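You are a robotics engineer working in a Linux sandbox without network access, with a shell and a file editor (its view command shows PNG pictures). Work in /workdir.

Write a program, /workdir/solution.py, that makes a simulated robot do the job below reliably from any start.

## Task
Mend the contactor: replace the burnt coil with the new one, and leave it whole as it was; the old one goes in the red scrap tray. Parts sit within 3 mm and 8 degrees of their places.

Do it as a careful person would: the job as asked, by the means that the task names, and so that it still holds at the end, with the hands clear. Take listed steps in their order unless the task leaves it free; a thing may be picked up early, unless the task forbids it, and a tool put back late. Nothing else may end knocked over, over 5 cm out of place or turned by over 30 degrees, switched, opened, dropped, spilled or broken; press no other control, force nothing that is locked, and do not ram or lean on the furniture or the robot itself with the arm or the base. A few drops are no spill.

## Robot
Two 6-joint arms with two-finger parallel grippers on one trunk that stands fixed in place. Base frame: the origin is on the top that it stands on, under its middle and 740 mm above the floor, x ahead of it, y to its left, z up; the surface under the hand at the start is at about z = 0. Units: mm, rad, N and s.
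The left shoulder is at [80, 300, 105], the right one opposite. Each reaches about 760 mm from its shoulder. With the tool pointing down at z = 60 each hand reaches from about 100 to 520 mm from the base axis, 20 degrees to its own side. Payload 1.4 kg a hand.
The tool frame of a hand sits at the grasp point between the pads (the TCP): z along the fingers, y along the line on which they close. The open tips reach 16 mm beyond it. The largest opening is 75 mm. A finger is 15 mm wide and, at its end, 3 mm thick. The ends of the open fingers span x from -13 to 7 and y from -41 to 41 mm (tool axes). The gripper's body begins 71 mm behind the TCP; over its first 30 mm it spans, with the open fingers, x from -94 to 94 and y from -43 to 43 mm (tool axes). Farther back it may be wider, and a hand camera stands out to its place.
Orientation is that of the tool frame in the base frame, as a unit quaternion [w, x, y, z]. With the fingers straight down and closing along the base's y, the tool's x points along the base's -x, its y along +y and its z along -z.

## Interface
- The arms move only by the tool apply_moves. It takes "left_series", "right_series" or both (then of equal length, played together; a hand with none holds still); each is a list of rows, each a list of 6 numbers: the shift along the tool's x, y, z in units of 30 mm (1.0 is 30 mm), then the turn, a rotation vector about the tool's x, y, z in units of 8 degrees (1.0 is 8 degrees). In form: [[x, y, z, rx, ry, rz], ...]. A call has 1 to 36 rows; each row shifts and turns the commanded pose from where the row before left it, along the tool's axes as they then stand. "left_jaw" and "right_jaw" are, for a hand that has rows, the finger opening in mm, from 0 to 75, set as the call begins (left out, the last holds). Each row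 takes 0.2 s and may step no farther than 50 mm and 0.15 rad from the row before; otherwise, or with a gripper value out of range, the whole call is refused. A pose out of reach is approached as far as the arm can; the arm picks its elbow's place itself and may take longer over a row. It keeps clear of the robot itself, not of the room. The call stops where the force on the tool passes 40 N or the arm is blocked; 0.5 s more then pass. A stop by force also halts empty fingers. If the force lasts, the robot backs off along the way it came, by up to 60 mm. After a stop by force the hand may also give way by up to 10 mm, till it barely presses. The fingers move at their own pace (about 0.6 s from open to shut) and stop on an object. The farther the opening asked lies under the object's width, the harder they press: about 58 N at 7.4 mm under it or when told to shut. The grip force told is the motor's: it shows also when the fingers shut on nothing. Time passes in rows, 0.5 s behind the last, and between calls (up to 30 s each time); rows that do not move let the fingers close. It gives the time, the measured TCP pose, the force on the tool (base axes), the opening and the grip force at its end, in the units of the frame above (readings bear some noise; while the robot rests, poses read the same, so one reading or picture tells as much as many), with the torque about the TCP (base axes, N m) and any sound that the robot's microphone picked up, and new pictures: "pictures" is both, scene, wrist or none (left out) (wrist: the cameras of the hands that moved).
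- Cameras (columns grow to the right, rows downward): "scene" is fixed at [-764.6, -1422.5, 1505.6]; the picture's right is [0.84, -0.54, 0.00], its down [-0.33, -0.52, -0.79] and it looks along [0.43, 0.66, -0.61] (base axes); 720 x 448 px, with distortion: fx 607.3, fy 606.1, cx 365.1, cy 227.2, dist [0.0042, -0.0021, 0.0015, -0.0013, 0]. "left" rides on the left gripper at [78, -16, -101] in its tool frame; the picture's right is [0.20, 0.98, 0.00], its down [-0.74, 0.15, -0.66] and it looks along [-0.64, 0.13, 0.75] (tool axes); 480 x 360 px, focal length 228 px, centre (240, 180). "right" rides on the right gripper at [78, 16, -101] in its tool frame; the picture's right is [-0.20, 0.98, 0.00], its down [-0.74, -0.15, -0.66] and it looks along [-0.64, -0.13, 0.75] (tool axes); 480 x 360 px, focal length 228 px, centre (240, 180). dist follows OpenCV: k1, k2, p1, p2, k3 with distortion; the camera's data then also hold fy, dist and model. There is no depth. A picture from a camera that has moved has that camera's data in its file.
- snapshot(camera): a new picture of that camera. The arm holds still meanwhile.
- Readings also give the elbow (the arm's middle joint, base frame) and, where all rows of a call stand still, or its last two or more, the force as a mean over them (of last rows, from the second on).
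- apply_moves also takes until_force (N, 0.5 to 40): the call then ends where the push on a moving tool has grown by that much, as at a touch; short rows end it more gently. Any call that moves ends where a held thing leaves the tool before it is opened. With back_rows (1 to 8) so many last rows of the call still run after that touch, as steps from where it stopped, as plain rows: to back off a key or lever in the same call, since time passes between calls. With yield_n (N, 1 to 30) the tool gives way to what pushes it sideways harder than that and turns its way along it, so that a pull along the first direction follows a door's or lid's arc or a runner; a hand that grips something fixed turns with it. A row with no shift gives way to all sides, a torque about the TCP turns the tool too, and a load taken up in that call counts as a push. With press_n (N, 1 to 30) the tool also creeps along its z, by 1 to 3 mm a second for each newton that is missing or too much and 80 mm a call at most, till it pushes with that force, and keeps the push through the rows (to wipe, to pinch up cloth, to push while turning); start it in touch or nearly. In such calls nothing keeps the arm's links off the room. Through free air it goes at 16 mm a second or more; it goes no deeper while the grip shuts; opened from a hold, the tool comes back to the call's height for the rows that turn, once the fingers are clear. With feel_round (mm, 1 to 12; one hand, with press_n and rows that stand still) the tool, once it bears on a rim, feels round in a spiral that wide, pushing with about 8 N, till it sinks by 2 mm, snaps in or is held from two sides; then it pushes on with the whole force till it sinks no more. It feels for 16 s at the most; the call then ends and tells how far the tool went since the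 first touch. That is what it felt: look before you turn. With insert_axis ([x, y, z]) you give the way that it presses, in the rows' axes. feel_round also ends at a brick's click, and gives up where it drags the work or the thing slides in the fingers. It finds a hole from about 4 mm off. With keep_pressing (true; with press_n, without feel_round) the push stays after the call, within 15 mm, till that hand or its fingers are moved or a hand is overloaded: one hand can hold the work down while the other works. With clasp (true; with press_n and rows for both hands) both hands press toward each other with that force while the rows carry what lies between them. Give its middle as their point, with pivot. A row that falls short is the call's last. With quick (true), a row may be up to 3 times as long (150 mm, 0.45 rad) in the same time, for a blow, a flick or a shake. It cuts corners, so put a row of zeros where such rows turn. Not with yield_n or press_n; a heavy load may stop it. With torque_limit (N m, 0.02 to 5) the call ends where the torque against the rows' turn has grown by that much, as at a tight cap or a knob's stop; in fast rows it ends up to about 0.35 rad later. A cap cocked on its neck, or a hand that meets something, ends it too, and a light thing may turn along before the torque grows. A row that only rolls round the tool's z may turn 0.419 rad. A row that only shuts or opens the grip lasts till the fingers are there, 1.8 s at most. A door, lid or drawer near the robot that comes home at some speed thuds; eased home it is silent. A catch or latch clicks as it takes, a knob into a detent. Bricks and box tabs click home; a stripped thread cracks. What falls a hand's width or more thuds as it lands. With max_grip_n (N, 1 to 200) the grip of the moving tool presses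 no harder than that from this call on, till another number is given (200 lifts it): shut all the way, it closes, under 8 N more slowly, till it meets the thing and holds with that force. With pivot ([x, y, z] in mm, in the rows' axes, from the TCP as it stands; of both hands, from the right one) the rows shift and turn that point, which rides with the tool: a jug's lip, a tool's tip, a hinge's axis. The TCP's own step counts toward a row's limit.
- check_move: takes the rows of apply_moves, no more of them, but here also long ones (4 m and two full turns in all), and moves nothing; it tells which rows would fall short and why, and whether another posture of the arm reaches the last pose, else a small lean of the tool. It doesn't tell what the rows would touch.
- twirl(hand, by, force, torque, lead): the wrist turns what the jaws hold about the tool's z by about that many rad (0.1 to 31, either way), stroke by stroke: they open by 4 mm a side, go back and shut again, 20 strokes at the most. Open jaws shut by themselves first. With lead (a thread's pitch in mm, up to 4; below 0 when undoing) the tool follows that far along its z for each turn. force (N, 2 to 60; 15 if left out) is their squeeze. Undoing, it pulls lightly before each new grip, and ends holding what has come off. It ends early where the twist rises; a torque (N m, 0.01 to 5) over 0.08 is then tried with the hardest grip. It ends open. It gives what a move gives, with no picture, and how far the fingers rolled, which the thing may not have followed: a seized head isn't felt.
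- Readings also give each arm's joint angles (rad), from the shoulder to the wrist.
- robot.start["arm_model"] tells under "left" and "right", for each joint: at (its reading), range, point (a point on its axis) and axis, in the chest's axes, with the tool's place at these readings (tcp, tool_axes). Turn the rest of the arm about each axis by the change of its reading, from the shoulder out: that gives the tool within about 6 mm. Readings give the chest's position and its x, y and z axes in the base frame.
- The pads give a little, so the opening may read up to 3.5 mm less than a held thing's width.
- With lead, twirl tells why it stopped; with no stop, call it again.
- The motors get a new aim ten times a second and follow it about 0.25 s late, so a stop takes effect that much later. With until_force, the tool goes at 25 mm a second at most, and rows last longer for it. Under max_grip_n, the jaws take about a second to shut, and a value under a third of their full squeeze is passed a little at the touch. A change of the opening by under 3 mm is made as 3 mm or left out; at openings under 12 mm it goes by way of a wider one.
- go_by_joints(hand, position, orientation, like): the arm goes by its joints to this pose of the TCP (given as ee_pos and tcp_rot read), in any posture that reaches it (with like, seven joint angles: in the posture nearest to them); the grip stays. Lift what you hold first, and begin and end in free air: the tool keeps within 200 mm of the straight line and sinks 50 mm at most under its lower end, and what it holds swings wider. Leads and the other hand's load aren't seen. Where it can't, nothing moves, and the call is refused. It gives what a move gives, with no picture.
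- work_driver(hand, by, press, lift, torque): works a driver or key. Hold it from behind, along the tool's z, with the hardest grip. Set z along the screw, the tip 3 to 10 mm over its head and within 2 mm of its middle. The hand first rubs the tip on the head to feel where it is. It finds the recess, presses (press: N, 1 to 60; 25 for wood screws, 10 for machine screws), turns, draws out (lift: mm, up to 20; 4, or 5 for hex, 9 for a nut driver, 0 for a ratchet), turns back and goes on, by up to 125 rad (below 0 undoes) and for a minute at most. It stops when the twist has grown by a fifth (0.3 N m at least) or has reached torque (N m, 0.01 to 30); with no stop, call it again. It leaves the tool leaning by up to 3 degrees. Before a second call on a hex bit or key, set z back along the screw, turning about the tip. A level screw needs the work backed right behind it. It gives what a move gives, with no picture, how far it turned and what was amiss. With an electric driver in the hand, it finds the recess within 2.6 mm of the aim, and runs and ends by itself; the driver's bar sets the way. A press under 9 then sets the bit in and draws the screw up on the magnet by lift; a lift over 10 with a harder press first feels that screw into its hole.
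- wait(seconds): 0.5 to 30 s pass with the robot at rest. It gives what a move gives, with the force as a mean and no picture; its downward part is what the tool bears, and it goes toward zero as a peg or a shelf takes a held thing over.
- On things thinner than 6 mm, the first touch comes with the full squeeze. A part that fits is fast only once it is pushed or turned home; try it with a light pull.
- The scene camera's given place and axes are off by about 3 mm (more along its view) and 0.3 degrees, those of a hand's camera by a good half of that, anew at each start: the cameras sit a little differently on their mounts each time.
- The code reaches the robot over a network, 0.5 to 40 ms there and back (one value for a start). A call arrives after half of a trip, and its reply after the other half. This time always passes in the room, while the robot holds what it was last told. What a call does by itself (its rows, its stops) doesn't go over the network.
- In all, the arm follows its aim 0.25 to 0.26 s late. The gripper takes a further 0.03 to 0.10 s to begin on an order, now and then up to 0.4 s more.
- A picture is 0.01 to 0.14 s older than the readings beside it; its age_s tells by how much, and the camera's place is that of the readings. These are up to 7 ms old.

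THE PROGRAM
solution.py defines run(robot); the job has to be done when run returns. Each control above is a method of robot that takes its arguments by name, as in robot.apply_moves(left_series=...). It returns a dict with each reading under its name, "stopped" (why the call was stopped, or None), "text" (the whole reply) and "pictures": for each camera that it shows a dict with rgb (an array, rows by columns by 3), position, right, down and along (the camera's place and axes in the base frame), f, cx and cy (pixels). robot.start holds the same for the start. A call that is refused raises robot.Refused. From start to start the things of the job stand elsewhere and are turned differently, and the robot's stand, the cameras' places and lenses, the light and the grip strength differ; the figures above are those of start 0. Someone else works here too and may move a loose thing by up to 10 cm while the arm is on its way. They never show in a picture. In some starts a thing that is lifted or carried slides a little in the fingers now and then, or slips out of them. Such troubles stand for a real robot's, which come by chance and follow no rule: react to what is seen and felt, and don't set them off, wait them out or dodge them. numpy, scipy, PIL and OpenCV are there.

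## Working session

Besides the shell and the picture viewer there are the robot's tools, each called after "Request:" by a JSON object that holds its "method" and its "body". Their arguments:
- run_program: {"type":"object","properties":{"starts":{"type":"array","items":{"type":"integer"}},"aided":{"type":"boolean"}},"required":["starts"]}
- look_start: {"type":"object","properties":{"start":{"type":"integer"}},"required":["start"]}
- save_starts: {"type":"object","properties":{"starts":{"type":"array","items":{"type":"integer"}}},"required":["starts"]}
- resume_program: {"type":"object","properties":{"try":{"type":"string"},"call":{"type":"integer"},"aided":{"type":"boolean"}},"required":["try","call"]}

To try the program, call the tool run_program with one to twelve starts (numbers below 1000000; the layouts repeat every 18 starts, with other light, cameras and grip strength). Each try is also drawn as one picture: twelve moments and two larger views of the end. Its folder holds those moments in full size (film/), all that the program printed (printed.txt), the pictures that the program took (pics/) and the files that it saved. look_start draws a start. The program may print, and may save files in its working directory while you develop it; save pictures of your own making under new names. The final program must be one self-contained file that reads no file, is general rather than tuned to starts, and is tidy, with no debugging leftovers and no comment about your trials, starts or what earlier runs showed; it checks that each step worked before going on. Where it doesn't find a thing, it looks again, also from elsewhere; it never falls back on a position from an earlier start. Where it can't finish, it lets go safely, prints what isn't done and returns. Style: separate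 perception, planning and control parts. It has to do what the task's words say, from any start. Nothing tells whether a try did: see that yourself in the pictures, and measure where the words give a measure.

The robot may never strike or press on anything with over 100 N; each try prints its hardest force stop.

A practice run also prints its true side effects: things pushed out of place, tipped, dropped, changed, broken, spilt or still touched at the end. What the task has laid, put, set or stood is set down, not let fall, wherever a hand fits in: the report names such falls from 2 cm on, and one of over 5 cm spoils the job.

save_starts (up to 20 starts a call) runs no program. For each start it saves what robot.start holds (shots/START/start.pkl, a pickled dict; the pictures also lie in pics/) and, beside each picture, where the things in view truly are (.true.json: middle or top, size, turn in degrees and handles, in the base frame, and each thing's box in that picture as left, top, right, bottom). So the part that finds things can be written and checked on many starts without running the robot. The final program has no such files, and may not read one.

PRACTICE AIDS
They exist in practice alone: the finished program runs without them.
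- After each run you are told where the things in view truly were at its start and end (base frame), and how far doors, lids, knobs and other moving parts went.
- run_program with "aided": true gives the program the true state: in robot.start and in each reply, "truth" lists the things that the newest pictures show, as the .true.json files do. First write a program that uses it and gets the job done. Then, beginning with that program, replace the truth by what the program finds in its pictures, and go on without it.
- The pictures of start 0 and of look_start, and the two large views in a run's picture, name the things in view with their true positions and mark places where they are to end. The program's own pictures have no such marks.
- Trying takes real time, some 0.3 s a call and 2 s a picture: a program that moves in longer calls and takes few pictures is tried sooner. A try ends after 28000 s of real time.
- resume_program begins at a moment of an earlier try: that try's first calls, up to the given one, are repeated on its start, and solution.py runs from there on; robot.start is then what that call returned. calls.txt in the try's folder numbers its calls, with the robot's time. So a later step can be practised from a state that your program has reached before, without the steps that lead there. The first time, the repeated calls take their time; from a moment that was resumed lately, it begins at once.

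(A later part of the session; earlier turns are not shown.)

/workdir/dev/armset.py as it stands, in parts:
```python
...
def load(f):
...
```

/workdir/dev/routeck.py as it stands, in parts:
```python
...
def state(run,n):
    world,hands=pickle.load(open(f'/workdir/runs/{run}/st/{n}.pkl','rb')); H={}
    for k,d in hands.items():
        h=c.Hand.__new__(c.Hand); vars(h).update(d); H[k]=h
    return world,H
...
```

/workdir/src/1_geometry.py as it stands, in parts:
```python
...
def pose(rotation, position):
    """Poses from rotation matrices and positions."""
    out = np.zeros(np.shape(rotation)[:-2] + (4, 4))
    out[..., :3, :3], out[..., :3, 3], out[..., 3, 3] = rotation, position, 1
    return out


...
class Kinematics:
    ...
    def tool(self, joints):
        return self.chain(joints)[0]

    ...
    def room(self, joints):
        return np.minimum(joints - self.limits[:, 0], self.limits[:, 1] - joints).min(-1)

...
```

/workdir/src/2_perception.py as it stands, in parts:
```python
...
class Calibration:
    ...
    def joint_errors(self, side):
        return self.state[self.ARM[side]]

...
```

```bash
cd /workdir; cat src/1_geometry.py
```

```text
"""Mend the contactor: swap its burnt coil for the new one and scrap the burnt one.

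Things are found by matching their models to pictures, and the same pictures
correct the arms' readings. The file has five parts: geometry and models,
perception, planning, control, and the job. Units are mm, rad and N; a pose is
a 4 x 4 matrix, in the base frame unless another is named.
"""
from collections import namedtuple
from contextlib import suppress
from copy import copy
from functools import cached_property, lru_cache
from itertools import compress, product

import cv2
import numpy as np
from scipy.spatial import ConvexHull, cKDTree
from scipy.spatial.transform import Rotation


class Trouble(Exception):
    """A step did not work out. The weight tells how much of the job's patience that costs."""

    def __init__(self, message, weight=1):
        super().__init__(message)
        self.weight = weight


# =============================================================================
# Geometry and models
# =============================================================================

def rot(vector):
    """Rotation matrices of rotation vectors."""
    return Rotation.from_rotvec(vector).as_matrix()


def rotvec(matrix):
    """Rotation vectors of rotation matrices."""
    return Rotation.from_matrix(matrix).as_rotvec()


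def pose(rotation, position):
    """Poses from rotation matrices and positions."""
    out = np.zeros(np.shape(rotation)[:-2] + (4, 4))
    out[..., :3, :3], out[..., :3, 3], out[..., 3, 3] = rotation, position, 1
    return out


def pose_from_axes(axes, position):
    """The pose whose x, y and z lie nearest to three rounded axes."""
    u, _, v = np.linalg.svd(np.transpose(axes))
    return pose(u @ v, position)


def upright(x=0, y=0, z=0, yaw=0):
    """The poses of things that stand upright."""
    *position, yaw = np.broadcast_arrays(x, y, z, yaw)
    turns = rot(np.outer(yaw, (0, 0, 1))).reshape(yaw.shape + (3, 3))
    return pose(turns, np.stack(position, -1))


def raised(frame, height):
    return upright(z=height) @ frame


def levelled(frame):
    """The nearest pose that stands upright on the bench."""
    return upright(*frame[:2, 3], 0, heading(frame))


def backed(tool, distance):
    """A tool pose drawn back in the plane of its fingers, as straight up as that allows."""
    way = (0, 0, 1) - tool[2, 1] * tool[:3, 1]
    return upright(*distance * way / np.linalg.norm(way)) @ tool


def pointing_down(position, yaw=0, tilt=0):
    """A tool pose with the fingers down, their tips tilted forward along the heading yaw."""
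    return pose(rot([0, 0, yaw]) @ rot([0, np.pi - tilt, 0]), position)


def inv(frame):
    return np.linalg.inv(frame)


def apply(frame, points):
    """Points given in a frame, in the frame that its pose is given in."""
    return points @ np.swapaxes(frame[..., :3, :3], -1, -2) + (
        frame[:3, 3] if frame.ndim == 2 else frame[..., None, :3, 3])


def twisted(frame, twist, centre):
    """A pose turned about a centre by twist[:3] and shifted by twist[3:]."""
    turn = rot(twist[:3])
    return pose(turn, centre - turn @ centre + twist[3:]) @ frame


def twist_between(first, second, centre):
    """The twist about a centre that takes the first pose to the second."""
    change = second @ inv(first)
    return np.r_[rotvec(change[:3, :3]), apply(change, centre) - centre]


def wrap(angle):
    return (angle + np.pi) % (2 * np.pi) - np.pi


def heading(frame):
    return np.arctan2(frame[1, 0], frame[0, 0])


def slant(frame):
    """The angle between a pose's z and straight up."""
    return np.arccos(np.clip(frame[..., 2, 2], -1, 1))


def lie_alike(first, second):
    """Whether two poses have the same side up, for a thing that is alike turned half round."""
    return max(first[2, :3] @ (second[2, :3] * (way, way, 1)) for way in (-1, 1)) > .95


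def in_place(first, second, distance):
    """Whether two poses are over one spot, within a distance, and lengthwise the same way."""
    return (np.linalg.norm((first - second)[:2, 3]) < distance
            and abs(first[:3, 0] @ second[:3, 0]) > .97)


def rectangle(x0, x1, y0, y1):
    return [(x0, y0), (x1, y0), (x1, y1), (x0, y1)]


def polygon(x, y, radius, sides):
    angles = np.arange(sides) * 2 * np.pi / sides
    return np.c_[x + radius * np.cos(angles), y + radius * np.sin(angles)]


def cuboid(x0, x1, y0, y1, z0, z1):
    return np.array(list(product((x0, x1), (y0, y1), (z0, z1))), float)


def lattice(low, high, spacing):
    """Points that fill a box, no farther apart than the spacing."""
    lines = [np.linspace(a, b, int(np.ceil((b - a) / spacing)) + 1) for a, b in zip(low, high)]
    return np.array(list(product(*lines)))


def hull_planes(solids):
    """The outward face planes of convex solids, padded to one length."""
    faces = [np.unique(ConvexHull(solid).equations.round(5), axis=0) for solid in solids]
    most = max(map(len, faces))
    return np.array([np.resize(face, (most, 4)) for face in faces], np.float32)


# Typical colour, and the spread of its brightness and of its hue (on a log scale).
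MATERIALS = {
    'bench': ((194, 149, 108), .4, .08),
    'plate': ((113, 118, 120), .3, .045),
    'paper': ((200, 189, 172), .3, .04),
    'black': ((58, 55, 53), .5, .05),
    'steel': ((140, 135, 130), .75, .09),
    'grey': ((165, 158, 147), .3, .04),
    'shade': ((105, 102, 95), .45, .04),
    'red': ((128, 48, 35), .35, .15),
    'tray': ((153, 38, 30), .45, .22),
    'copper': ((191, 101, 53), .5, .27),
    'yellow': ((178, 142, 35), .4, .21),
    'winding': ((135, 65, 25), .4, .2),
    'burnt': ((45, 35, 29), .5, .085),
    'hole': ((19, 15, 13), .6, .085),
    'brass': ((103, 81, 26), .7, .38),
}
# How materials may also look: where they catch the light, or the red glow of the tray.
SHEENS = (('red', (180, 92, 78)), ('tray', (206, 84, 78)), ('copper', (255, 230, 205)),
          ('yellow', (232, 200, 92)), ('burnt', (76, 60, 49)), ('burnt', (29, 13, 11)))
BENCH = 0
GLOSSY = ('steel', 'copper', 'brass')


class Shape:
    """A thing as convex solids of known materials, and the edges that show on it."""

    def __init__(self):
        self.solids, self.materials, self.edges = [], [], []

    def solid(self, material, corners):
        self.solids.append(np.array(corners, float))
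        self.materials.append(list(MATERIALS).index(material))

    def line(self, *points):
        self.edges += zip(points, points[1:])

    def loop(self, points):
        self.line(*points, points[0])

    def prism(self, material, outline, z0, z1, show='top sides foot'):
        low, high = ([(x, y, z) for x, y in outline] for z in (z0, z1))
        self.solid(material, low + high)
        if 'top' in show:
            self.loop(high)
        if 'foot' in show:
            self.loop(low)
        if 'sides' in show:
            self.edges += zip(low, high)

    def box(self, material, x0, x1, y0, y1, z0, z1, show='top sides foot'):
        self.prism(material, rectangle(x0, x1, y0, y1), z0, z1, show)

    def patch(self, material, x0, x1, y0, y1, z):
        self.box(material, x0, x1, y0, y1, z - .5, z + .05, 'top')

    def rod(self, start, end, radius):
        along = np.subtract(end, start) / np.linalg.norm(np.subtract(end, start))
        ring = polygon(0, 0, radius, 8) @ np.linalg.svd(along[None])[2][1:]
        self.solid('black', np.r_[ring + start, ring + end])

    def include(self, other, height, with_edges):
        """Add another shape that sits at some height in this one."""
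        self.solids += [solid + (0, 0, height) for solid in other.solids]
        self.materials += list(other.materials)
        if with_edges:
            self.edges += list(other.edges + (0, 0, height))

    def finish(self, bulk=None, mass_height=0, hollow=None):
        """Close the shape. Its bulk is the coarse outline that a hand keeps clear of."""
        self.edges = np.array(self.edges, float).reshape(-1, 2, 3)
        self.materials = np.array(self.materials)
        self.planes = hull_planes(self.solids)
        self.corners = np.vstack(self.solids)
        self.low, self.high = self.corners.min(0), self.corners.max(0)
        self.centre, self.size = (self.low + self.high) / 2, (self.high - self.low).max()
        self.bulk = hull_planes(bulk or [cuboid(*np.c_[self.low, self.high].ravel())])
        self.mass_centre, self.hollow = np.array([0, 0, mass_height]), hollow
        return self

    @cached_property
    def skin(self):
        """Points all over a shape that is made of boxes."""
        points = []
        for solid in self.solids:
            low, high = solid.min(0), solid.max(0)
            filling = lattice(low, high, 3 + self.size / 16)
            points += list(filling[((filling == low) | (filling == high)).any(1)])
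        points = np.unique(np.round(points, 1), axis=0)
        if self.hollow is not None:
            planes = hull_planes([self.hollow])[0]
            points = points[(points @ planes[:, :3].T + planes[:, 3]).max(1) > 0]
        return points

    def levels(self, frame):
        """The heights of its lowest and its highest point at a pose."""
        heights = apply(frame, self.corners)[:, 2]
        return heights.min(), heights.max()

    def resting(self, turn):
        """The pose, turned so, in which it touches the bench with its middle over the origin."""
        frame = pose(turn, -turn @ self.centre)
        return raised(frame, -self.levels(frame)[0])

    def tipping(self, stance, axis):
        """How far it can be leaned from a stance about an axis, and still drop back gently."""
        angles = np.arange(0, 1.6, .03)
        ups = (rot(np.outer(angles, axis)) @ stance[:3, :3])[:, 2]
        heights = ((self.mass_centre - self.corners) @ ups.T).max(0)
        return angles[np.argmax((np.diff(heights, append=0) < 0) | (heights > heights[0] + 16))]

    @cached_property
    def stances(self):
        """The poses about the origin in which it rests firmly on the bench, upright first."""
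        downs = np.unique((50 * hull_planes([self.corners])[0, :, :3]).round(), axis=0)
        turns = [Rotation.align_vectors((0, 0, -1), down)[0].as_matrix()
                 for down in sorted(downs, key=lambda down: down[2])]
        return [stance for stance in map(self.resting, turns) if min(
            self.tipping(stance, way * axis) for way in (-1, 1) for axis in np.eye(3)[:2]) > .05]

    @property
    def distinct_stances(self):
        """Those stances that differ for a shape that looks the same turned half round."""
        return np.array([stance for stance in self.stances if stance[2, :2].sum() > -.1])

    def settled(self, frame, level):
        """The pose that it drops into from one in which it touches a level surface."""
        up = max((stance[2, :3] for stance in self.stances), key=lambda up: up @ frame[2, :3])
        turn = Rotation.align_vectors((0, 0, 1), frame[:3, :3] @ up)[0].as_rotvec()
        corners = apply(frame, self.corners)
        rest = twisted(frame, np.r_[turn, 0, 0, 0], corners[corners[:, 2].argmin()])
        return raised(rest, level - self.levels(rest)[0])


# Each model has its origin under its middle. The contactor's parts are long in x.

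def cover_shape():
    shape = Shape()
    shape.box('grey', -50, 50, -29, 29, 0, 72.3)
    shape.box('shade', -46, 46, -26.3, 26.3, -.02, 1, 'foot')
    shape.box('black', -22, 22, -22.4, 22.4, 72.3, 88.1)
    for x, (y0, y1) in product((-50.05, 50.05), ((-24, -12), (-6, 6), (12, 24))):
        shape.box('black', .98 * x, x, y0, y1, 50, 64.2, '')
        shape.loop([(x, y, z) for y, z in rectangle(y0, y1, 50, 64.2)])
    hollow = np.r_[cuboid(-47, 47, -27, 27, -1, 1.1), cuboid(-20, 20, -20, 20, 0, 80)]
    return shape.finish(mass_height=49, hollow=hollow)


def carrier_shape():
    shape = Shape()
    shape.box('red', -34, 34, -18, 18, 0, 18.6)
    shape.box('copper', -5, 5, -5, 5, 18.6, 38.5, 'top sides')
    for y in (-12, 0, 12):
        shape.box('copper', -31.2, 31.2, y - 3.6, y + 3.6, 18.6, 19.8, 'top')
    return shape.finish(mass_height=11)


def armature_shape():
    """A fortieth under its true size, as its bevels and laminations make it look smaller."""
    shape = Shape()
    shape.box('steel', -28.5, 28.5, -9.6, 9.6, 9.35, 22.2, 'top sides')
    shape.box('steel', -6.8, 6.8, -9.6, 9.6, 0, 9.35, 'sides foot')
    for side in (-1, 1):
        shape.box('steel', side * 28.5, side * 43, -6.95, 6.95, 9.35, 11.2, 'top')
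        shape.box('steel', side * 20.2, side * 28.5, -9.6, 9.6, 0, 9.35, 'sides foot')
        shape.loop([(x, y, 9.35) for x, y in rectangle(side * 6.8, side * 20.2, -9.6, 9.6)])
    return shape.finish(mass_height=13)


def coil_shape(burnt):
    """A bobbin with two pads. On the new one, the winding shows on both sides of the tape."""
    shape = Shape()
    if burnt:
        shape.box('burnt', -19, 19, -23.1, 23.1, 0, 30.1)
    else:
        shape.box('yellow', -19, 19, -23.1, 23.1, 0, 3, 'foot')
        shape.box('winding', -18.4, 18.4, -22.5, 22.5, 3, 27, '')
        shape.box('yellow', -18.6, 18.6, -22.7, 22.7, 6, 24.2)
        shape.box('yellow', -19, 19, -23.1, 23.1, 27, 30.1, 'top foot')
    shape.box('hole' if burnt else 'brass', -8.6, 8.6, -11.2, 11.2, -.02, 30.15, 'top foot')
    for side in (-1, 1):
        shape.patch('brass', -5.8, 5.8, side * 14, side * 21, 30.1)
    return shape.finish(mass_height=15)


def tray_shape():
    """A bin with a low front wall, which bears a label."""
    shape = Shape()
    shape.box('tray', -75, 75, -60, 60, 0, 3, 'foot')
    shape.box('tray', 73, 75, -60, 60, 3, 40, '')
    shape.box('tray', -75, -72, -60, 60, 3, 23.5, '')
    shape.box('paper', -75.05, -74, -50, 50, 3, 19.5, '')
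    shape.loop([(-75.05, y, z) for y, z in rectangle(-50, 50, 3, 19.5)])
    shape.line((-75, -60, 23.5), (-75, 60, 23.5))
    shape.line((75, -60, 40), (75, 60, 40))
    for y in (-60, 60):
        shape.box('tray', -75, 75, y - 2 * np.sign(y), y, 3, 40, '')
        shape.line((-75, y, 0), (-75, y, 40), (75, y, 40), (75, y, 0))
    return shape.finish(shape.solids[1:])


def carton_shape():
    shape = Shape()
    shape.box('paper', -55, 55, -40, 40, 0, 50)
    return shape.finish()


def leaflet_shape():
    """A leaning card on a flat foot, with the boldest of its illustrations."""
    shape = Shape()
    for material, relief, outline in (
            ('paper', 0, rectangle(-210, 210, 5, 267)),
            ('black', .5, rectangle(-171, -80, 16, 106)),
            ('black', .5, ((197, 175), (157, 202), (106, 184), (145, 158))),
            ('black', .5, ((95, 46), (59, 64), (-8, 74), (-44, 60), (18, 19))),
            ('yellow', .5, rectangle(29, 73, 166, 195))):
        face = [(z * .566 - 100 - relief, y, z) for y, z in outline]
        shape.solid(material, face + [(x + 3, y, z) for x, y, z in face])
        shape.loop(face)
    shape.box('paper', -90, 96, -210, 210, 0, 3, 'top')
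    return shape.finish([np.vstack(shape.solids)])


# seat: height of its foot in the contactor; grip: height of the usual grasp point over its foot;
# gates: heights over the seat at which it is lined up on its way in; faces: pairs of flat faces
# to close on, the usual pair first, each as (the axis across them, their distance, their middle).
Part = namedtuple('Part', 'shape seat grip gates faces')
COIL_FACES = (('y', 46, (0, 0, 15)), ('x', 38, (0, 0, 15)), ('z', 30, (0, 0, 15)))
PARTS = {
    'cover': Part(cover_shape(), 26, 54, (98, 47, 19), (
        ('y', 58, (0, 0, 45)), ('y', 58, (-25, 0, 36)), ('y', 58, (25, 0, 36)),
        ('x', 44, (0, 0, 80)))),
    'contact carrier': Part(carrier_shape(), 71, 20.5, (26, 12), (
        ('y', 36, (0, 0, 9)), ('x', 68, (0, 0, 9)), ('x', 10, (0, 0, 30)), ('y', 10, (0, 0, 30)),
        ('z', 20, (-21, 0, 10)), ('z', 20, (21, 0, 10)))),
    'armature': Part(armature_shape(), 55.5, 24, (26, 10), (
        ('y', 20, (0, 0, 15)), ('x', 58, (0, 0, 17)), ('x', 58, (0, 0, 3)),
        ('z', 23, (0, 0, 11.5)))),
    'burnt coil': Part(coil_shape(burnt=True), 31, 22, (46, 26), COIL_FACES),
    'new coil': Part(coil_shape(burnt=False), 31, 22, (46, 26), COIL_FACES),
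}
SHAPES = {'scrap tray': tray_shape(), 'leaflet': leaflet_shape(), 'carton': carton_shape(),
          **{name: part.shape for name, part in PARTS.items()}}
# Two parts look much the same upside down, but for dark streaks across one face: whether that is
# the top face, at which x they may run, and their least mean contrast.
STREAKS = {'new coil': (True, (-13.7, 13.7), .04), 'armature': (False, range(-22, 23, 2), .028)}
SCENERY = {'leaflet': 3.5, 'carton': 18}   # things that are not handled, and their slack
TRAY_FLOOR = 3
MENDED = ('new coil', 'armature', 'contact carrier', 'cover')


@lru_cache
def contactor_shape(seated):
    """The base on its plate with the named parts in it. Only fixed edges count."""
    shape = Shape()
    shape.box('plate', -83.9, 83.9, -74, 74, 0, 8.5, 'top foot')
    shape.patch('paper', -82.3, -72.3, -56, 56, 8.6)
    shape.box('black', -49.8, 49.8, -29, 29, 8.5, 25.1)
    shape.box('black', -47, 47, -26, 26, 25.1, 30, '')
    shape.box('steel', -5.6, 5.6, -8.6, 8.6, 31, 52.5, 'top')
    for i in (-1, 1):
        shape.box('steel', i * 21.1, i * 29.2, -10, 10, 31, 51.5, 'top sides')
        shape.prism('steel', polygon(i * 38, 0, 5.5, 8), 31, 64.4, 'top')
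        for j in (-1, 1):
            shape.prism('steel', polygon(i * 76.1, j * 66.3, 5, 8), 8.5, 11.2, 'top')
            shape.box('steel', i * 23.2, i * 37, j * 29, j * 44.6, 8.5, 12.3, '')
            shape.line(*[(i * x, j * y, 12.3)
                         for x, y in ((23.2, 31), (23.2, 44.6), (37, 44.6), (37, 31))])
    for name in seated:
        shape.include(PARTS[name].shape, PARTS[name].seat, name == 'cover')
    top = max(solid[:, 2].max() for solid in shape.solids)
    return shape.finish([cuboid(-84, 84, -74, 74, 0, 12), cuboid(-50, 50, -29, 29, 0, top)])


# Sections of a finger, from the tip back: z, x of its far side, y of its inner and outer side.
FINGER = ((16, -2, 0, 2), (-13, -28, 0, 7), (-50, -58, 2, 24), (-72, -58, 2, 27))


@lru_cache
def gripper_shape(opening):
    """The gripper in the tool frame."""
    shape = Shape()
    for side in (-1, 1):
        sections = [[(x, side * (opening / 2 + y), z) for x in (far, 7) for y in (inner, outer)]
                    for z, far, inner, outer in FINGER]
        for first, second in zip(sections, sections[1:]):
            shape.solid('black', first + second)
    shape.box('black', -90, 8, -46, 46, -101, -64, '')
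    return shape.finish(shape.solids)


def rods_shape(rods, boxes=()):
    """A piece of the robot: round rods, each given by its ends and its radius, and boxes."""
    shape = Shape()
    for rod in rods:
        shape.rod(*rod)
    for box in boxes:
        shape.box('black', *box, '')
    return shape.finish(shape.solids)


MAST = rods_shape([((0, 0, 0), (0, 0, 50), 47), ((0, 0, 50), (0, 0, 90), 36),
                   ((0, 0, 85), (-165, 0, 541), 21), ((-165, 0, 541), (-165, 0, 660), 23),
                   ((-121, -68, 661), (-121, 68, 661), 36)])
FEET = rods_shape([((60, y, 0), (60, y, 130), 55) for y in (-300, 300)],
                  [(24, 96, y - 100, y + 100, 0, 35) for y in (-300, 300)])

# A shape at a pose, and by how much it may reach beyond its model.
Body = namedtuple('Body', 'shape pose slack', defaults=(np.eye(4), 1.))

HANDS = {'left': 1, 'right': -1}
JOINTS = [0, 1, 3, 4, 5, 6]


class Kinematics:
    """One arm's joints and tool pose. Every method also takes arrays of postures or poses."""

    def __init__(self, start, side):
        model, chest = start['arm_model'][side], np.array(start['chest position'])
        self.home, self.limits, points, axes = (
            np.array(model[key], float)[JOINTS] for key in ('at', 'range', 'point', 'axis'))
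        self.points = points + chest
        self.axes = axes / np.linalg.norm(axes, axis=1, keepdims=True)
        self.home_tool = pose_from_axes(model['tool_axes'], model['tcp'] + chest)
        self.foot = self.points[0] * (1, 1, 0)

    def chain(self, joints):
        """The tool pose, and a point and the direction of each joint's axis."""
        turn = rot((self.axes * (joints - self.home)[..., None]).reshape(-1, 3))
        turn = turn.reshape(np.shape(joints) + (3, 3))
        links = pose(turn, self.points - (turn @ self.points[..., None])[..., 0])
        for i in range(1, 6):
            links[..., i, :, :] = links[..., i - 1, :, :] @ links[..., i, :, :]
        points = (links[..., :3, :3] @ self.points[..., None])[..., 0] + links[..., :3, 3]
        axes = (links[..., :3, :3] @ self.axes[..., None])[..., 0]
        return links[..., 5, :, :] @ self.home_tool, points, axes

    def tool(self, joints):
        return self.chain(joints)[0]

    def solve(self, target):
        """The joints for a tool pose, and their room to the limits (negative: out of reach)."""
        targets = target.reshape(-1, 4, 4)
        joints = np.tile(self.home, (len(targets), 1))
        joints[:, 0] = self.axes[0, 2] * np.arctan2(*(targets[:, :3, 3] - self.foot)[:, 1::-1].T)
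        todo = np.arange(len(targets))
        for _ in range(25):
            tool, points, axes = self.chain(joints[todo])
            turn = rotvec(targets[todo, :3, :3] @ tool[:, :3, :3].transpose(0, 2, 1))
            error = np.c_[targets[todo, :3, 3] - tool[:, :3, 3], 200 * turn]
            effect = np.concatenate([np.cross(axes, tool[:, None, :3, 3] - points), 200 * axes], 2)
            step = np.linalg.solve(effect @ effect.transpose(0, 2, 1) + 25 * np.eye(6),
                                   effect @ error[..., None])[..., 0]
            joints[todo] += step / np.maximum(1, 2 * np.abs(step).max(1, keepdims=True))
            todo = todo[np.linalg.norm(error, axis=1) > .1]
            if not len(todo):
                break
        joints = wrap(joints)
        room = self.room(joints)
        room[todo] = -1
        return joints.reshape(target.shape[:-2] + (6,)), room.reshape(target.shape[:-2])

    def room(self, joints):
        return np.minimum(joints - self.limits[:, 0], self.limits[:, 1] - joints).min(-1)

    def links(self, joints):
        """The arm from its foot to the gripper, as one shape."""
        tool, (_, shoulder, elbow, wrist, _, _), _ = self.chain(joints)
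        return rods_shape([(self.foot, shoulder + (0, 0, 30), 45),
                           (shoulder, elbow + .15 * (elbow - shoulder), 43),
                           (elbow + .15 * (elbow - wrist), wrist + .12 * (wrist - elbow), 46),
                           (wrist, apply(tool, np.array([-44, 0, -90])), 45),
                           (*apply(tool, np.array([[0, 0, -115], [98, 0, -105]])), 24)])
```

```bash
cd /workdir/dev; export OMP_NUM_THREADS=1 OPENBLAS_NUM_THREADS=1; cat > t.py <<'E'
import pickle,numpy as np,state,core as c
np.set_printoptions(precision=3,suppress=True,linewidth=200)
for run,n in (('035_start141',30),('025_start0',129)):
    j=state.job(run,n-1)
    m=[m for m in pickle.load(open(f'/workdir/runs/{run}/moves.pkl','rb')) if m['n']==n][0]
    h=j.hands[m['side']]
    print(run,m['side'],'limits',h.arm.limits.T,'err',h.calibration.joint_errors(h.side),'sag',h.sag)
    print('r0',m['r0'],'r1',m['r1'], h.arm.tool(m['r1'])[:3,3])
    for q in m['cmds']: print(q,round(h.arm.room(q),3),h.arm.tool(q)[:3,3].round(0))
    o=[x for x in j.hands.values() if x is not h][0]; print('other',o.pose[:3,3])
E
python t.py
```

```text
035_start141 right limits [[-2.583 -1.536  0.035 -1.536  0.035 -2.059]
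 [ 3.019  2.059  3.054  1.536  3.107  2.059]] err [-0.002 -0.001  0.012 -0.027  0.004  0.024] sag [-0.001 -0.001 -0.004 -0.003 -0.001 -0.   ]
r0 [ 0.569 -0.33   1.862  1.48   1.66   0.527] r1 [ 0.122 -0.278  1.761  1.522  1.63   0.319] [ 235.936 -274.449  195.991]
[ 0.552 -0.327  1.85   1.481  1.655  0.518] 0.055 [ 203. -203.  182.]
[ 0.495 -0.317  1.828  1.493  1.646  0.489] 0.043 [ 209. -211.  186.]
[ 0.411 -0.306  1.807  1.503  1.639  0.45 ] 0.033 [ 217. -223.  189.]
[ 0.328 -0.296  1.787  1.513  1.633  0.411] 0.023 [ 224. -237.  193.]
[ 0.245 -0.285  1.766  1.522  1.626  0.373] 0.014 [ 230. -250.  196.]
[ 0.163 -0.275  1.746  1.532  1.619  0.335] 0.004 [ 235. -265.  199.]
[ 0.082 -0.265  1.725  1.542  1.613  0.297] -0.006 [ 238. -279.  202.]
[ 0.008 -0.262  1.746  1.521  1.607  0.263] 0.015 [ 241. -293.  197.]
[-0.065 -0.261  1.775  1.495  1.601  0.23 ] 0.041 [ 242. -307.  190.]
[-0.142 -0.26   1.793  1.476  1.594  0.194] 0.06 [ 243. -322.  185.]
[-0.219 -0.259  1.811  1.457  1.588  0.158] 0.079 [ 242. -336.  181.]
[-0.296 -0.258  1.828  1.438  1.582  0.122] 0.098 [ 239. -351.  177.]
[-0.372 -0.257  1.845  1.419  1.576  0.087] 0.117 [ 236. -365.  172.]
[-0.447 -0.256  1.862  1.4    1.57   0.052] 0.136 [ 231. -379.  168.]
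[-0.523 -0.255  1.88   1.382  1.564  0.017] 0.154 [ 226. -393.  163.]
[-0.597 -0.254  1.896  1.363  1.558 -0.017] 0.173 [ 219. -406.  159.]
[-0.672 -0.253  1.913  1.345  1.552 -0.052] 0.191 [ 211. -419.  155.]
[-0.745 -0.252  1.93   1.326  1.546 -0.086] 0.21 [ 203. -431.  150.]
[-0.819 -0.251  1.947  1.308  1.54  -0.12 ] 0.228 [ 193. -442.  146.]
[-0.892 -0.25   1.964  1.29   1.534 -0.154] 0.246 [ 182. -453.  141.]
[-0.965 -0.249  1.98   1.272  1.528 -0.188] 0.264 [ 171. -462.  137.]
[-1.038 -0.248  1.997  1.254  1.522 -0.222] 0.282 [ 159. -471.  133.]
[-1.111 -0.247  2.013  1.236  1.516 -0.255] 0.3 [ 147. -479.  128.]
[-1.183 -0.246  2.03   1.218  1.51  -0.289] 0.318 [ 133. -486.  124.]
[-1.255 -0.245  2.046  1.2    1.504 -0.322] 0.335 [ 120. -491.  119.]
[-1.327 -0.244  2.062  1.183  1.498 -0.355] 0.353 [ 106. -496.  115.]
[-1.398 -0.243  2.079  1.165  1.493 -0.388] 0.371 [  91. -500.  111.]
[-1.425 -0.24   2.12   1.12   1.49  -0.401] 0.416 [  86. -501.  100.]
[-1.425 -0.236  2.159  1.078  1.49  -0.401] 0.458 [  86. -501.   89.]
[-1.425 -0.235  2.178  1.057  1.49  -0.401] 0.479 [  86. -501.   84.]
other [210.275 404.522 179.655]
025_start0 left limits [[-2.583 -1.536  0.035 -1.536  0.035 -2.059]
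 [ 3.019  2.059  3.054  1.536  3.107  2.059]] err [ 0.     0.004 -0.005 -0.025  0.005 -0.008] sag [-0.002  0.001 -0.002 -0.001 -0.004 -0.004]
r0 [-0.665 -0.442  1.916  1.403  1.353 -0.621] r1 [ 1.372 -0.546  2.384  1.197  1.323 -1.059] [ 84.11  162.278  78.179]
[-0.652 -0.442  1.917  1.4    1.348 -0.629] 0.136 [206. 397. 184.]
[-0.597 -0.448  1.93   1.395  1.345 -0.643] 0.141 [210. 388. 181.]
[-0.514 -0.456  1.95   1.387  1.341 -0.663] 0.149 [216. 375. 178.]
[-0.429 -0.461  1.967  1.381  1.339 -0.682] 0.155 [220. 361. 174.]
[-0.344 -0.466  1.983  1.376  1.338 -0.701] 0.16 [223. 347. 170.]
[-0.259 -0.47   2.     1.371  1.337 -0.719] 0.165 [225. 333. 167.]
[-0.173 -0.474  2.016  1.366  1.337 -0.738] 0.17 [226. 319. 163.]
[-0.088 -0.478  2.032  1.361  1.336 -0.756] 0.175 [226. 305. 160.]
[-0.003 -0.482  2.049  1.355  1.335 -0.775] 0.18 [225. 291. 156.]
[ 0.083 -0.486  2.065  1.35   1.334 -0.793] 0.186 [222. 278. 152.]
[ 0.168 -0.49   2.081  1.345  1.333 -0.812] 0.191 [218. 265. 149.]
[ 0.253 -0.494  2.098  1.34   1.332 -0.831] 0.196 [213. 252. 145.]
[ 0.339 -0.498  2.114  1.335  1.331 -0.849] 0.201 [207. 240. 141.]
[ 0.424 -0.503  2.13   1.33   1.331 -0.868] 0.206 [201. 229. 138.]
[ 0.509 -0.507  2.147  1.325  1.33  -0.886] 0.211 [193. 218. 134.]
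[ 0.594 -0.511  2.163  1.32   1.329 -0.905] 0.216 [184. 208. 130.]
[ 0.679 -0.515  2.179  1.314  1.328 -0.923] 0.221 [175. 199. 127.]
[ 0.765 -0.519  2.196  1.309  1.327 -0.942] 0.227 [165. 191. 123.]
[ 0.85  -0.523  2.212  1.304  1.326 -0.96 ] 0.232 [155. 184. 119.]
[ 0.935 -0.527  2.228  1.299  1.326 -0.979] 0.237 [144. 178. 116.]
[ 1.02  -0.531  2.245  1.294  1.325 -0.997] 0.242 [133. 173. 112.]
[ 1.106 -0.535  2.261  1.289  1.324 -1.016] 0.247 [121. 169. 108.]
[ 1.191 -0.54   2.277  1.284  1.323 -1.034] 0.252 [109. 166. 104.]
[ 1.276 -0.544  2.293  1.279  1.322 -1.053] 0.257 [ 97. 164. 101.]
[ 1.361 -0.548  2.31   1.273  1.321 -1.071] 0.262 [ 86. 163.  97.]
[ 1.367 -0.547  2.375  1.209  1.321 -1.073] 0.327 [ 85. 162.  81.]
[ 1.367 -0.547  2.41   1.174  1.321 -1.073] 0.362 [ 85. 163.  72.]
other [ 207.907 -404.812  184.042]
```

```bash
cd /workdir; grep -n "TROUBLE" runs/035_*/log.txt | cut -c1-170 | awk -F'TROUBLE' '!s[$1 $2]++' | head -60; n=$(grep -n "cover does not show where" runs/035_start132/log.txt | head -1 | cut -d: -f1); sed -n "$((n-16)),$((n+40))p" runs/035_start132/log.txt | cut -c1-250
```

```text
runs/035_start132/log.txt:569:[212 t 391.2]          TROUBLE Trouble('the cover does not show where it should')
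runs/035_start133/log.txt:66:[ 29 t  64.6]          TROUBLE Trouble('the cover slipped out of the fingers')
runs/035_start133/log.txt:164:[ 69 t 161.9]          TROUBLE Trouble('the cover slipped out of the fingers')
runs/035_start133/log.txt:564:[225 t 487.5]          TROUBLE Trouble('the new coil slipped out of the fingers')
runs/035_start138/log.txt:355:[130 t 262.7]          TROUBLE Trouble('the new coil slipped out of the fingers')
runs/035_start140/log.txt:281:[108 t 206.1]          TROUBLE Trouble('the burnt coil slipped out of the fingers')
runs/035_start141/log.txt:76:[ 30 t  67.5]          TROUBLE Trouble('the right arm cannot go where it should')
runs/035_start141/log.txt:112:[ 42 t  90.0]      TROUBLE Trouble('the cover did not come to rest on the bench')
runs/035_start141/log.txt:349:[125 t 239.6]        TROUBLE Trouble('the scrap tray has been moved')
[208 t 384.7]      > approach cover contactor
[208 t 384.7]        > choose cover contactor
[208 t 384.7]          transfers ['cover', 'contactor'] 6 plans 0.1s
[208 t 384.7]            plan cost 3.0 left w58 grip-tilt 25 contactor target [312.09  44.5   26.  ] yaw -0.6 tilt 0.0
[208 t 384.7]            plan cost 3.4 left w58 grip-tilt 20 contactor target [312.09  44.5   26.  ] yaw -0.6 tilt 0.0
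[208 t 384.7]          > feasible left
[208 t 384.7]            > park
[208 t 384.7]              > travel right
[210 t 387.5]        move left 4r d=[0. 0. 0.] {'left_jaw': 75.0} -> [303.   59.5 154.2] F[-0.1  1.4 -0.4] w75.0 g0.0   
[210 t 387.5]        > travel left
[211 t 391.2]          move left 15r d=[-40.59 292.79  21.23]  -> [353.1 348.8 127.7] F[ 0.8 -0.2  0.2] w75.0 g0.0   
[211 t 391.2]        > look_at cover left
[212 t 391.2]          snapshot left
[212 t 391.2]          view left anchored=False q=0.00 n=0 innov [0. 0. 0.] [0. 0. 0.] None C=[312.09  44.5    0.  ] yaw -0.6 tilt 0.0
[212 t 391.2]          locate cover standing r25 merit 1.0 score 0.17 q 0.16 n 218 [333.56 289.32  -0.86] yaw -40.4 tilt 0.2 up [ 0. -0.  1.] ERR [-10.   37.2  -0.8] yaw -44.8 0.6s
[212 t 391.2]          locate cover standing r159 merit 2.2 score 0.76 q 0.25 n 435 [399.05 226.22   0.66] yaw -57.2 tilt 0.5 up [-0.    0.01  1.  ] ERR [ 55.9 -25.7   0.7] yaw 28.4 1.0s
[212 t 391.2]          TROUBLE Trouble('the cover does not show where it should')
[212 t 391.2]  > recover
[212 t 391.2]    > back_off left
[213 t 395.5]      move left 4r d=[-2.14 -0.13  0.49]  -> [353.1 349.2 127.8] F[ 0.7 -0.4  0.7] w75.0 g0.0   
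[213 t 395.5]      > rise 30.760325538937565
[213 t 395.5]        > go 6 14
[214 t 397.3]          move left 6r d=[-12.32  -0.26 -28.55]  -> [353.8 349.8 157.8] F[-1.9 -0.4 -0.7] w75.0 g0.0   
[214 t 397.3]    > back_off right
[215 t 398.6]      move right 4r d=[-0.88 -0.04  3.08]  -> [ 210.3 -397.5  184.8] F[ 0.9 -0.5  0.4] w63.9 g0.0   
[215 t 398.6]      > rise -27.101158697723776
[215 t 398.6]  > hunt cover
[215 t 398.6]    > look_round 0
[215 t 398.6]      > feasible left
[215 t 398.6]        > park
[215 t 398.6]          > travel right
[216 t 398.6]      > travel left
[217 t 402.5]        move left 12r d=[15.26 20.96  0.86]  -> [346.  375.  155.2] F[-1.  -0.4 -0.6] w75.0 g0.1   
[218 t 402.5]      snapshot left
[218 t 402.5]      view left anchored=True q=0.68 n=243 innov [ 1.14 -0.11  0.84] [-4.62 -0.29 -8.38] True mah 10/125 q0=0.72 C=[312.01  44.5    0.  ] yaw -0.6 tilt 0.0
[218 t 402.5]      > feasible left
[218 t 402.5]        > park
[218 t 402.5]          > travel right
[219 t 402.5]      > travel left
[220 t 407.7]        move left 18r d=[ 23.34 -39.74   2.63]  -> [322.4 347.2 151.3] F[1.5 0.6 0. ] w75.0 g0.1   
[221 t 407.7]      snapshot left
[221 t 407.7]      view left anchored=False q=0.00 n=0 innov [0. 0. 0.] [0. 0. 0.] None C=[312.01  44.5    0.  ] yaw -0.6 tilt 0.0
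[222 t 407.7]      snapshot scene
[222 t 407.7]      view scene anchored=True q=0.59 n=74 innov [-0.02  0.04  0.36] [-6.4   4.38 -1.51] True mah 0/73 q0=0.62 C=[311.96  44.5    0.  ] yaw -0.6 tilt 0.0
[222 t 407.7]    locate cover fallen r260 merit 6.9 score 2.44 q 0.82 n 322 [342.99 253.09   1.73] yaw -176.1 tilt 0.3 up [-0. -0.  1.] ERR [-0.3  0.8  1.8] yaw -0.5 6.2s
[222 t 407.7]    locate carton fallen r69 merit 5.6 score 1.91 q 0.68 n 257 [347.58 246.89  59.61] yaw -176.3 tilt 0.7 up [-0.01  0.   -1.  ]  2.8s
[222 t 407.7]  > approach contact carrier bench
[222 t 407.7]    > choose contact carrier bench
[222 t 407.7]      transfers ['contact carrier', 'bench'] 8 plans 0.3s
[222 t 407.7]        plan cost 5.1 left w36 grip-tilt 15 bench target [161.96 104.5    0.  ] yaw -60.0 tilt 0.0
[222 t 407.7]        plan cost 6.1 left w36 grip-tilt 15 bench target [161.96 -45.5    0.  ] yaw -90.0 tilt 0.0
[222 t 407.7]      > feasible left
[222 t 407.7]        > park
[222 t 407.7]          > travel right
[224 t 420.8]    move left 4r d=[ 0. -0.  0.] {'left_jaw': 54.0} -> [322.4 347.3 151.3] F[1.  0.5 1. ] w54.1 g0.0   
[224 t 420.8]    > travel left
[225 t 424.4]      move left 15r d=[ 120.59 -276.77  -19.17]  -> [302.4  62.3 148.6] F[0.7 0.3 0.3] w54.1 g0.1   
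```

```bash
cd /workdir/dev; export OMP_NUM_THREADS=1 OPENBLAS_NUM_THREADS=1; ls ../runs/035_start132/ov | grep "^212"; cat ov.py | head -20; python ov.py 035_start132 212 -k1.0; grep -n "locate cover" ../runs/035_start132/log.txt | cut -c1-230; cat vw.py
```

```text
212_loc_cover_159.jpg
212_loc_cover_25.jpg
212_view_left.jpg
import sys,glob,cv2,numpy as np
# usage: ov.py run pattern [pattern...] [-cN] [-kSCALE]
run=sys.argv[1]; cols=2; k=1; pats=[]
for a in sys.argv[2:]:
    if a.startswith('-c'): cols=int(a[2:])
    elif a.startswith('-k'): k=float(a[2:])
    else: pats.append(a)
d=f'/workdir/runs/{run}' if not run.startswith('/') else run
fs=[f for p in pats for f in sorted(glob.glob(f'{d}/ov/{p}*'))]
ims=[]
for f in fs:
    im=cv2.imread(f); im=cv2.resize(im,(int(960*k),int(720*k)),interpolation=cv2.INTER_AREA)
    cv2.putText(im,f.split('/')[-1][:-4],(5,18),0,.55,(255,255,255),2); ims.append(im)
while len(ims)%cols: ims.append(ims[0]*0)
cv2.imwrite('/tmp/v.png',np.vstack([np.hstack(ims[i:i+cols]) for i in range(0,len(ims),cols)]))
print(len(fs))
3
104:[ 46 t  95.8]        locate cover standing r25 merit 6.0 score 1.70 q 0.78 n 328 [365.57 349.87  -1.32] yaw -0.3 tilt 1.0 up [-0.02 -0.    1.  ] ERR [ 2.   2.  -1.3] yaw -0.3 0.8s
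105:[ 46 t  95.8]        locate cover standing r159 merit 6.0 score 1.70 q 0.78 n 328 [365.58 349.86  -1.32] yaw -0.3 tilt 1.0 up [-0.02 -0.    1.  ] ERR [ 2.   2.  -1.3] yaw -0.3 0.8s
567:[212 t 391.2]          locate cover standing r25 merit 1.0 score 0.17 q 0.16 n 218 [333.56 289.32  -0.86] yaw -40.4 tilt 0.2 up [ 0. -0.  1.] ERR [-10.   37.2  -0.8] yaw -44.8 0.6s
568:[212 t 391.2]          locate cover standing r159 merit 2.2 score 0.76 q 0.25 n 435 [399.05 226.22   0.66] yaw -57.2 tilt 0.5 up [-0.    0.01  1.  ] ERR [ 55.9 -25.7   0.7] yaw 28.4 1.0s
597:[222 t 407.7]    locate cover fallen r260 merit 6.9 score 2.44 q 0.82 n 322 [342.99 253.09   1.73] yaw -176.1 tilt 0.3 up [-0. -0.  1.] ERR [-0.3  0.8  1.8] yaw -0.5 6.2s
633:[231 t 430.7]          locate cover fallen r62 merit 7.3 score 3.99 q 0.85 n 575 [343.17 251.69  -0.41] yaw 4.2 tilt 0.2 up [0. 0. 1.] ERR [ 0.4 -0.7 -0.4] yaw -0.3 5.2s
"""load saved views"""
import sys,pickle,glob,types; sys.path.insert(0,'/workdir/dev')
import numpy as np, cv2, core as c
NAMES={'cover':'contactor cover','armature':'steel armature','scrap tray':'red scrap tray','leaflet':'contactor leaflet'}
def load(f):
    d=pickle.load(open(f,'rb')); pic=dict(d['pic']); pic['rgb']=cv2.imdecode(pic.pop('png'),1)
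    bl=[]
    for planes,mats,T,slack,names in d['blockers']:
        sh=c.SHAPES[names[0]] if names else types.SimpleNamespace(planes=planes,materials=mats)
        bl.append(c.Body(sh,T,slack))
    v=c.View(pic,d['camera'],bl,d['doubt']); v.anchored=d['anchored']; v.side=f.split('_')[-1][:-4]
    w=d['world']
    for k,val in vars(c.World()).items():
        if not hasattr(w,k): setattr(w,k,val)
    return v,w,d['hands'],d['truth']
def hand(hs,side):
    T,op,load,lp=hs[side]; return types.SimpleNamespace(pose=T,opening=op,load=load,load_pose=lp,side=side)
```

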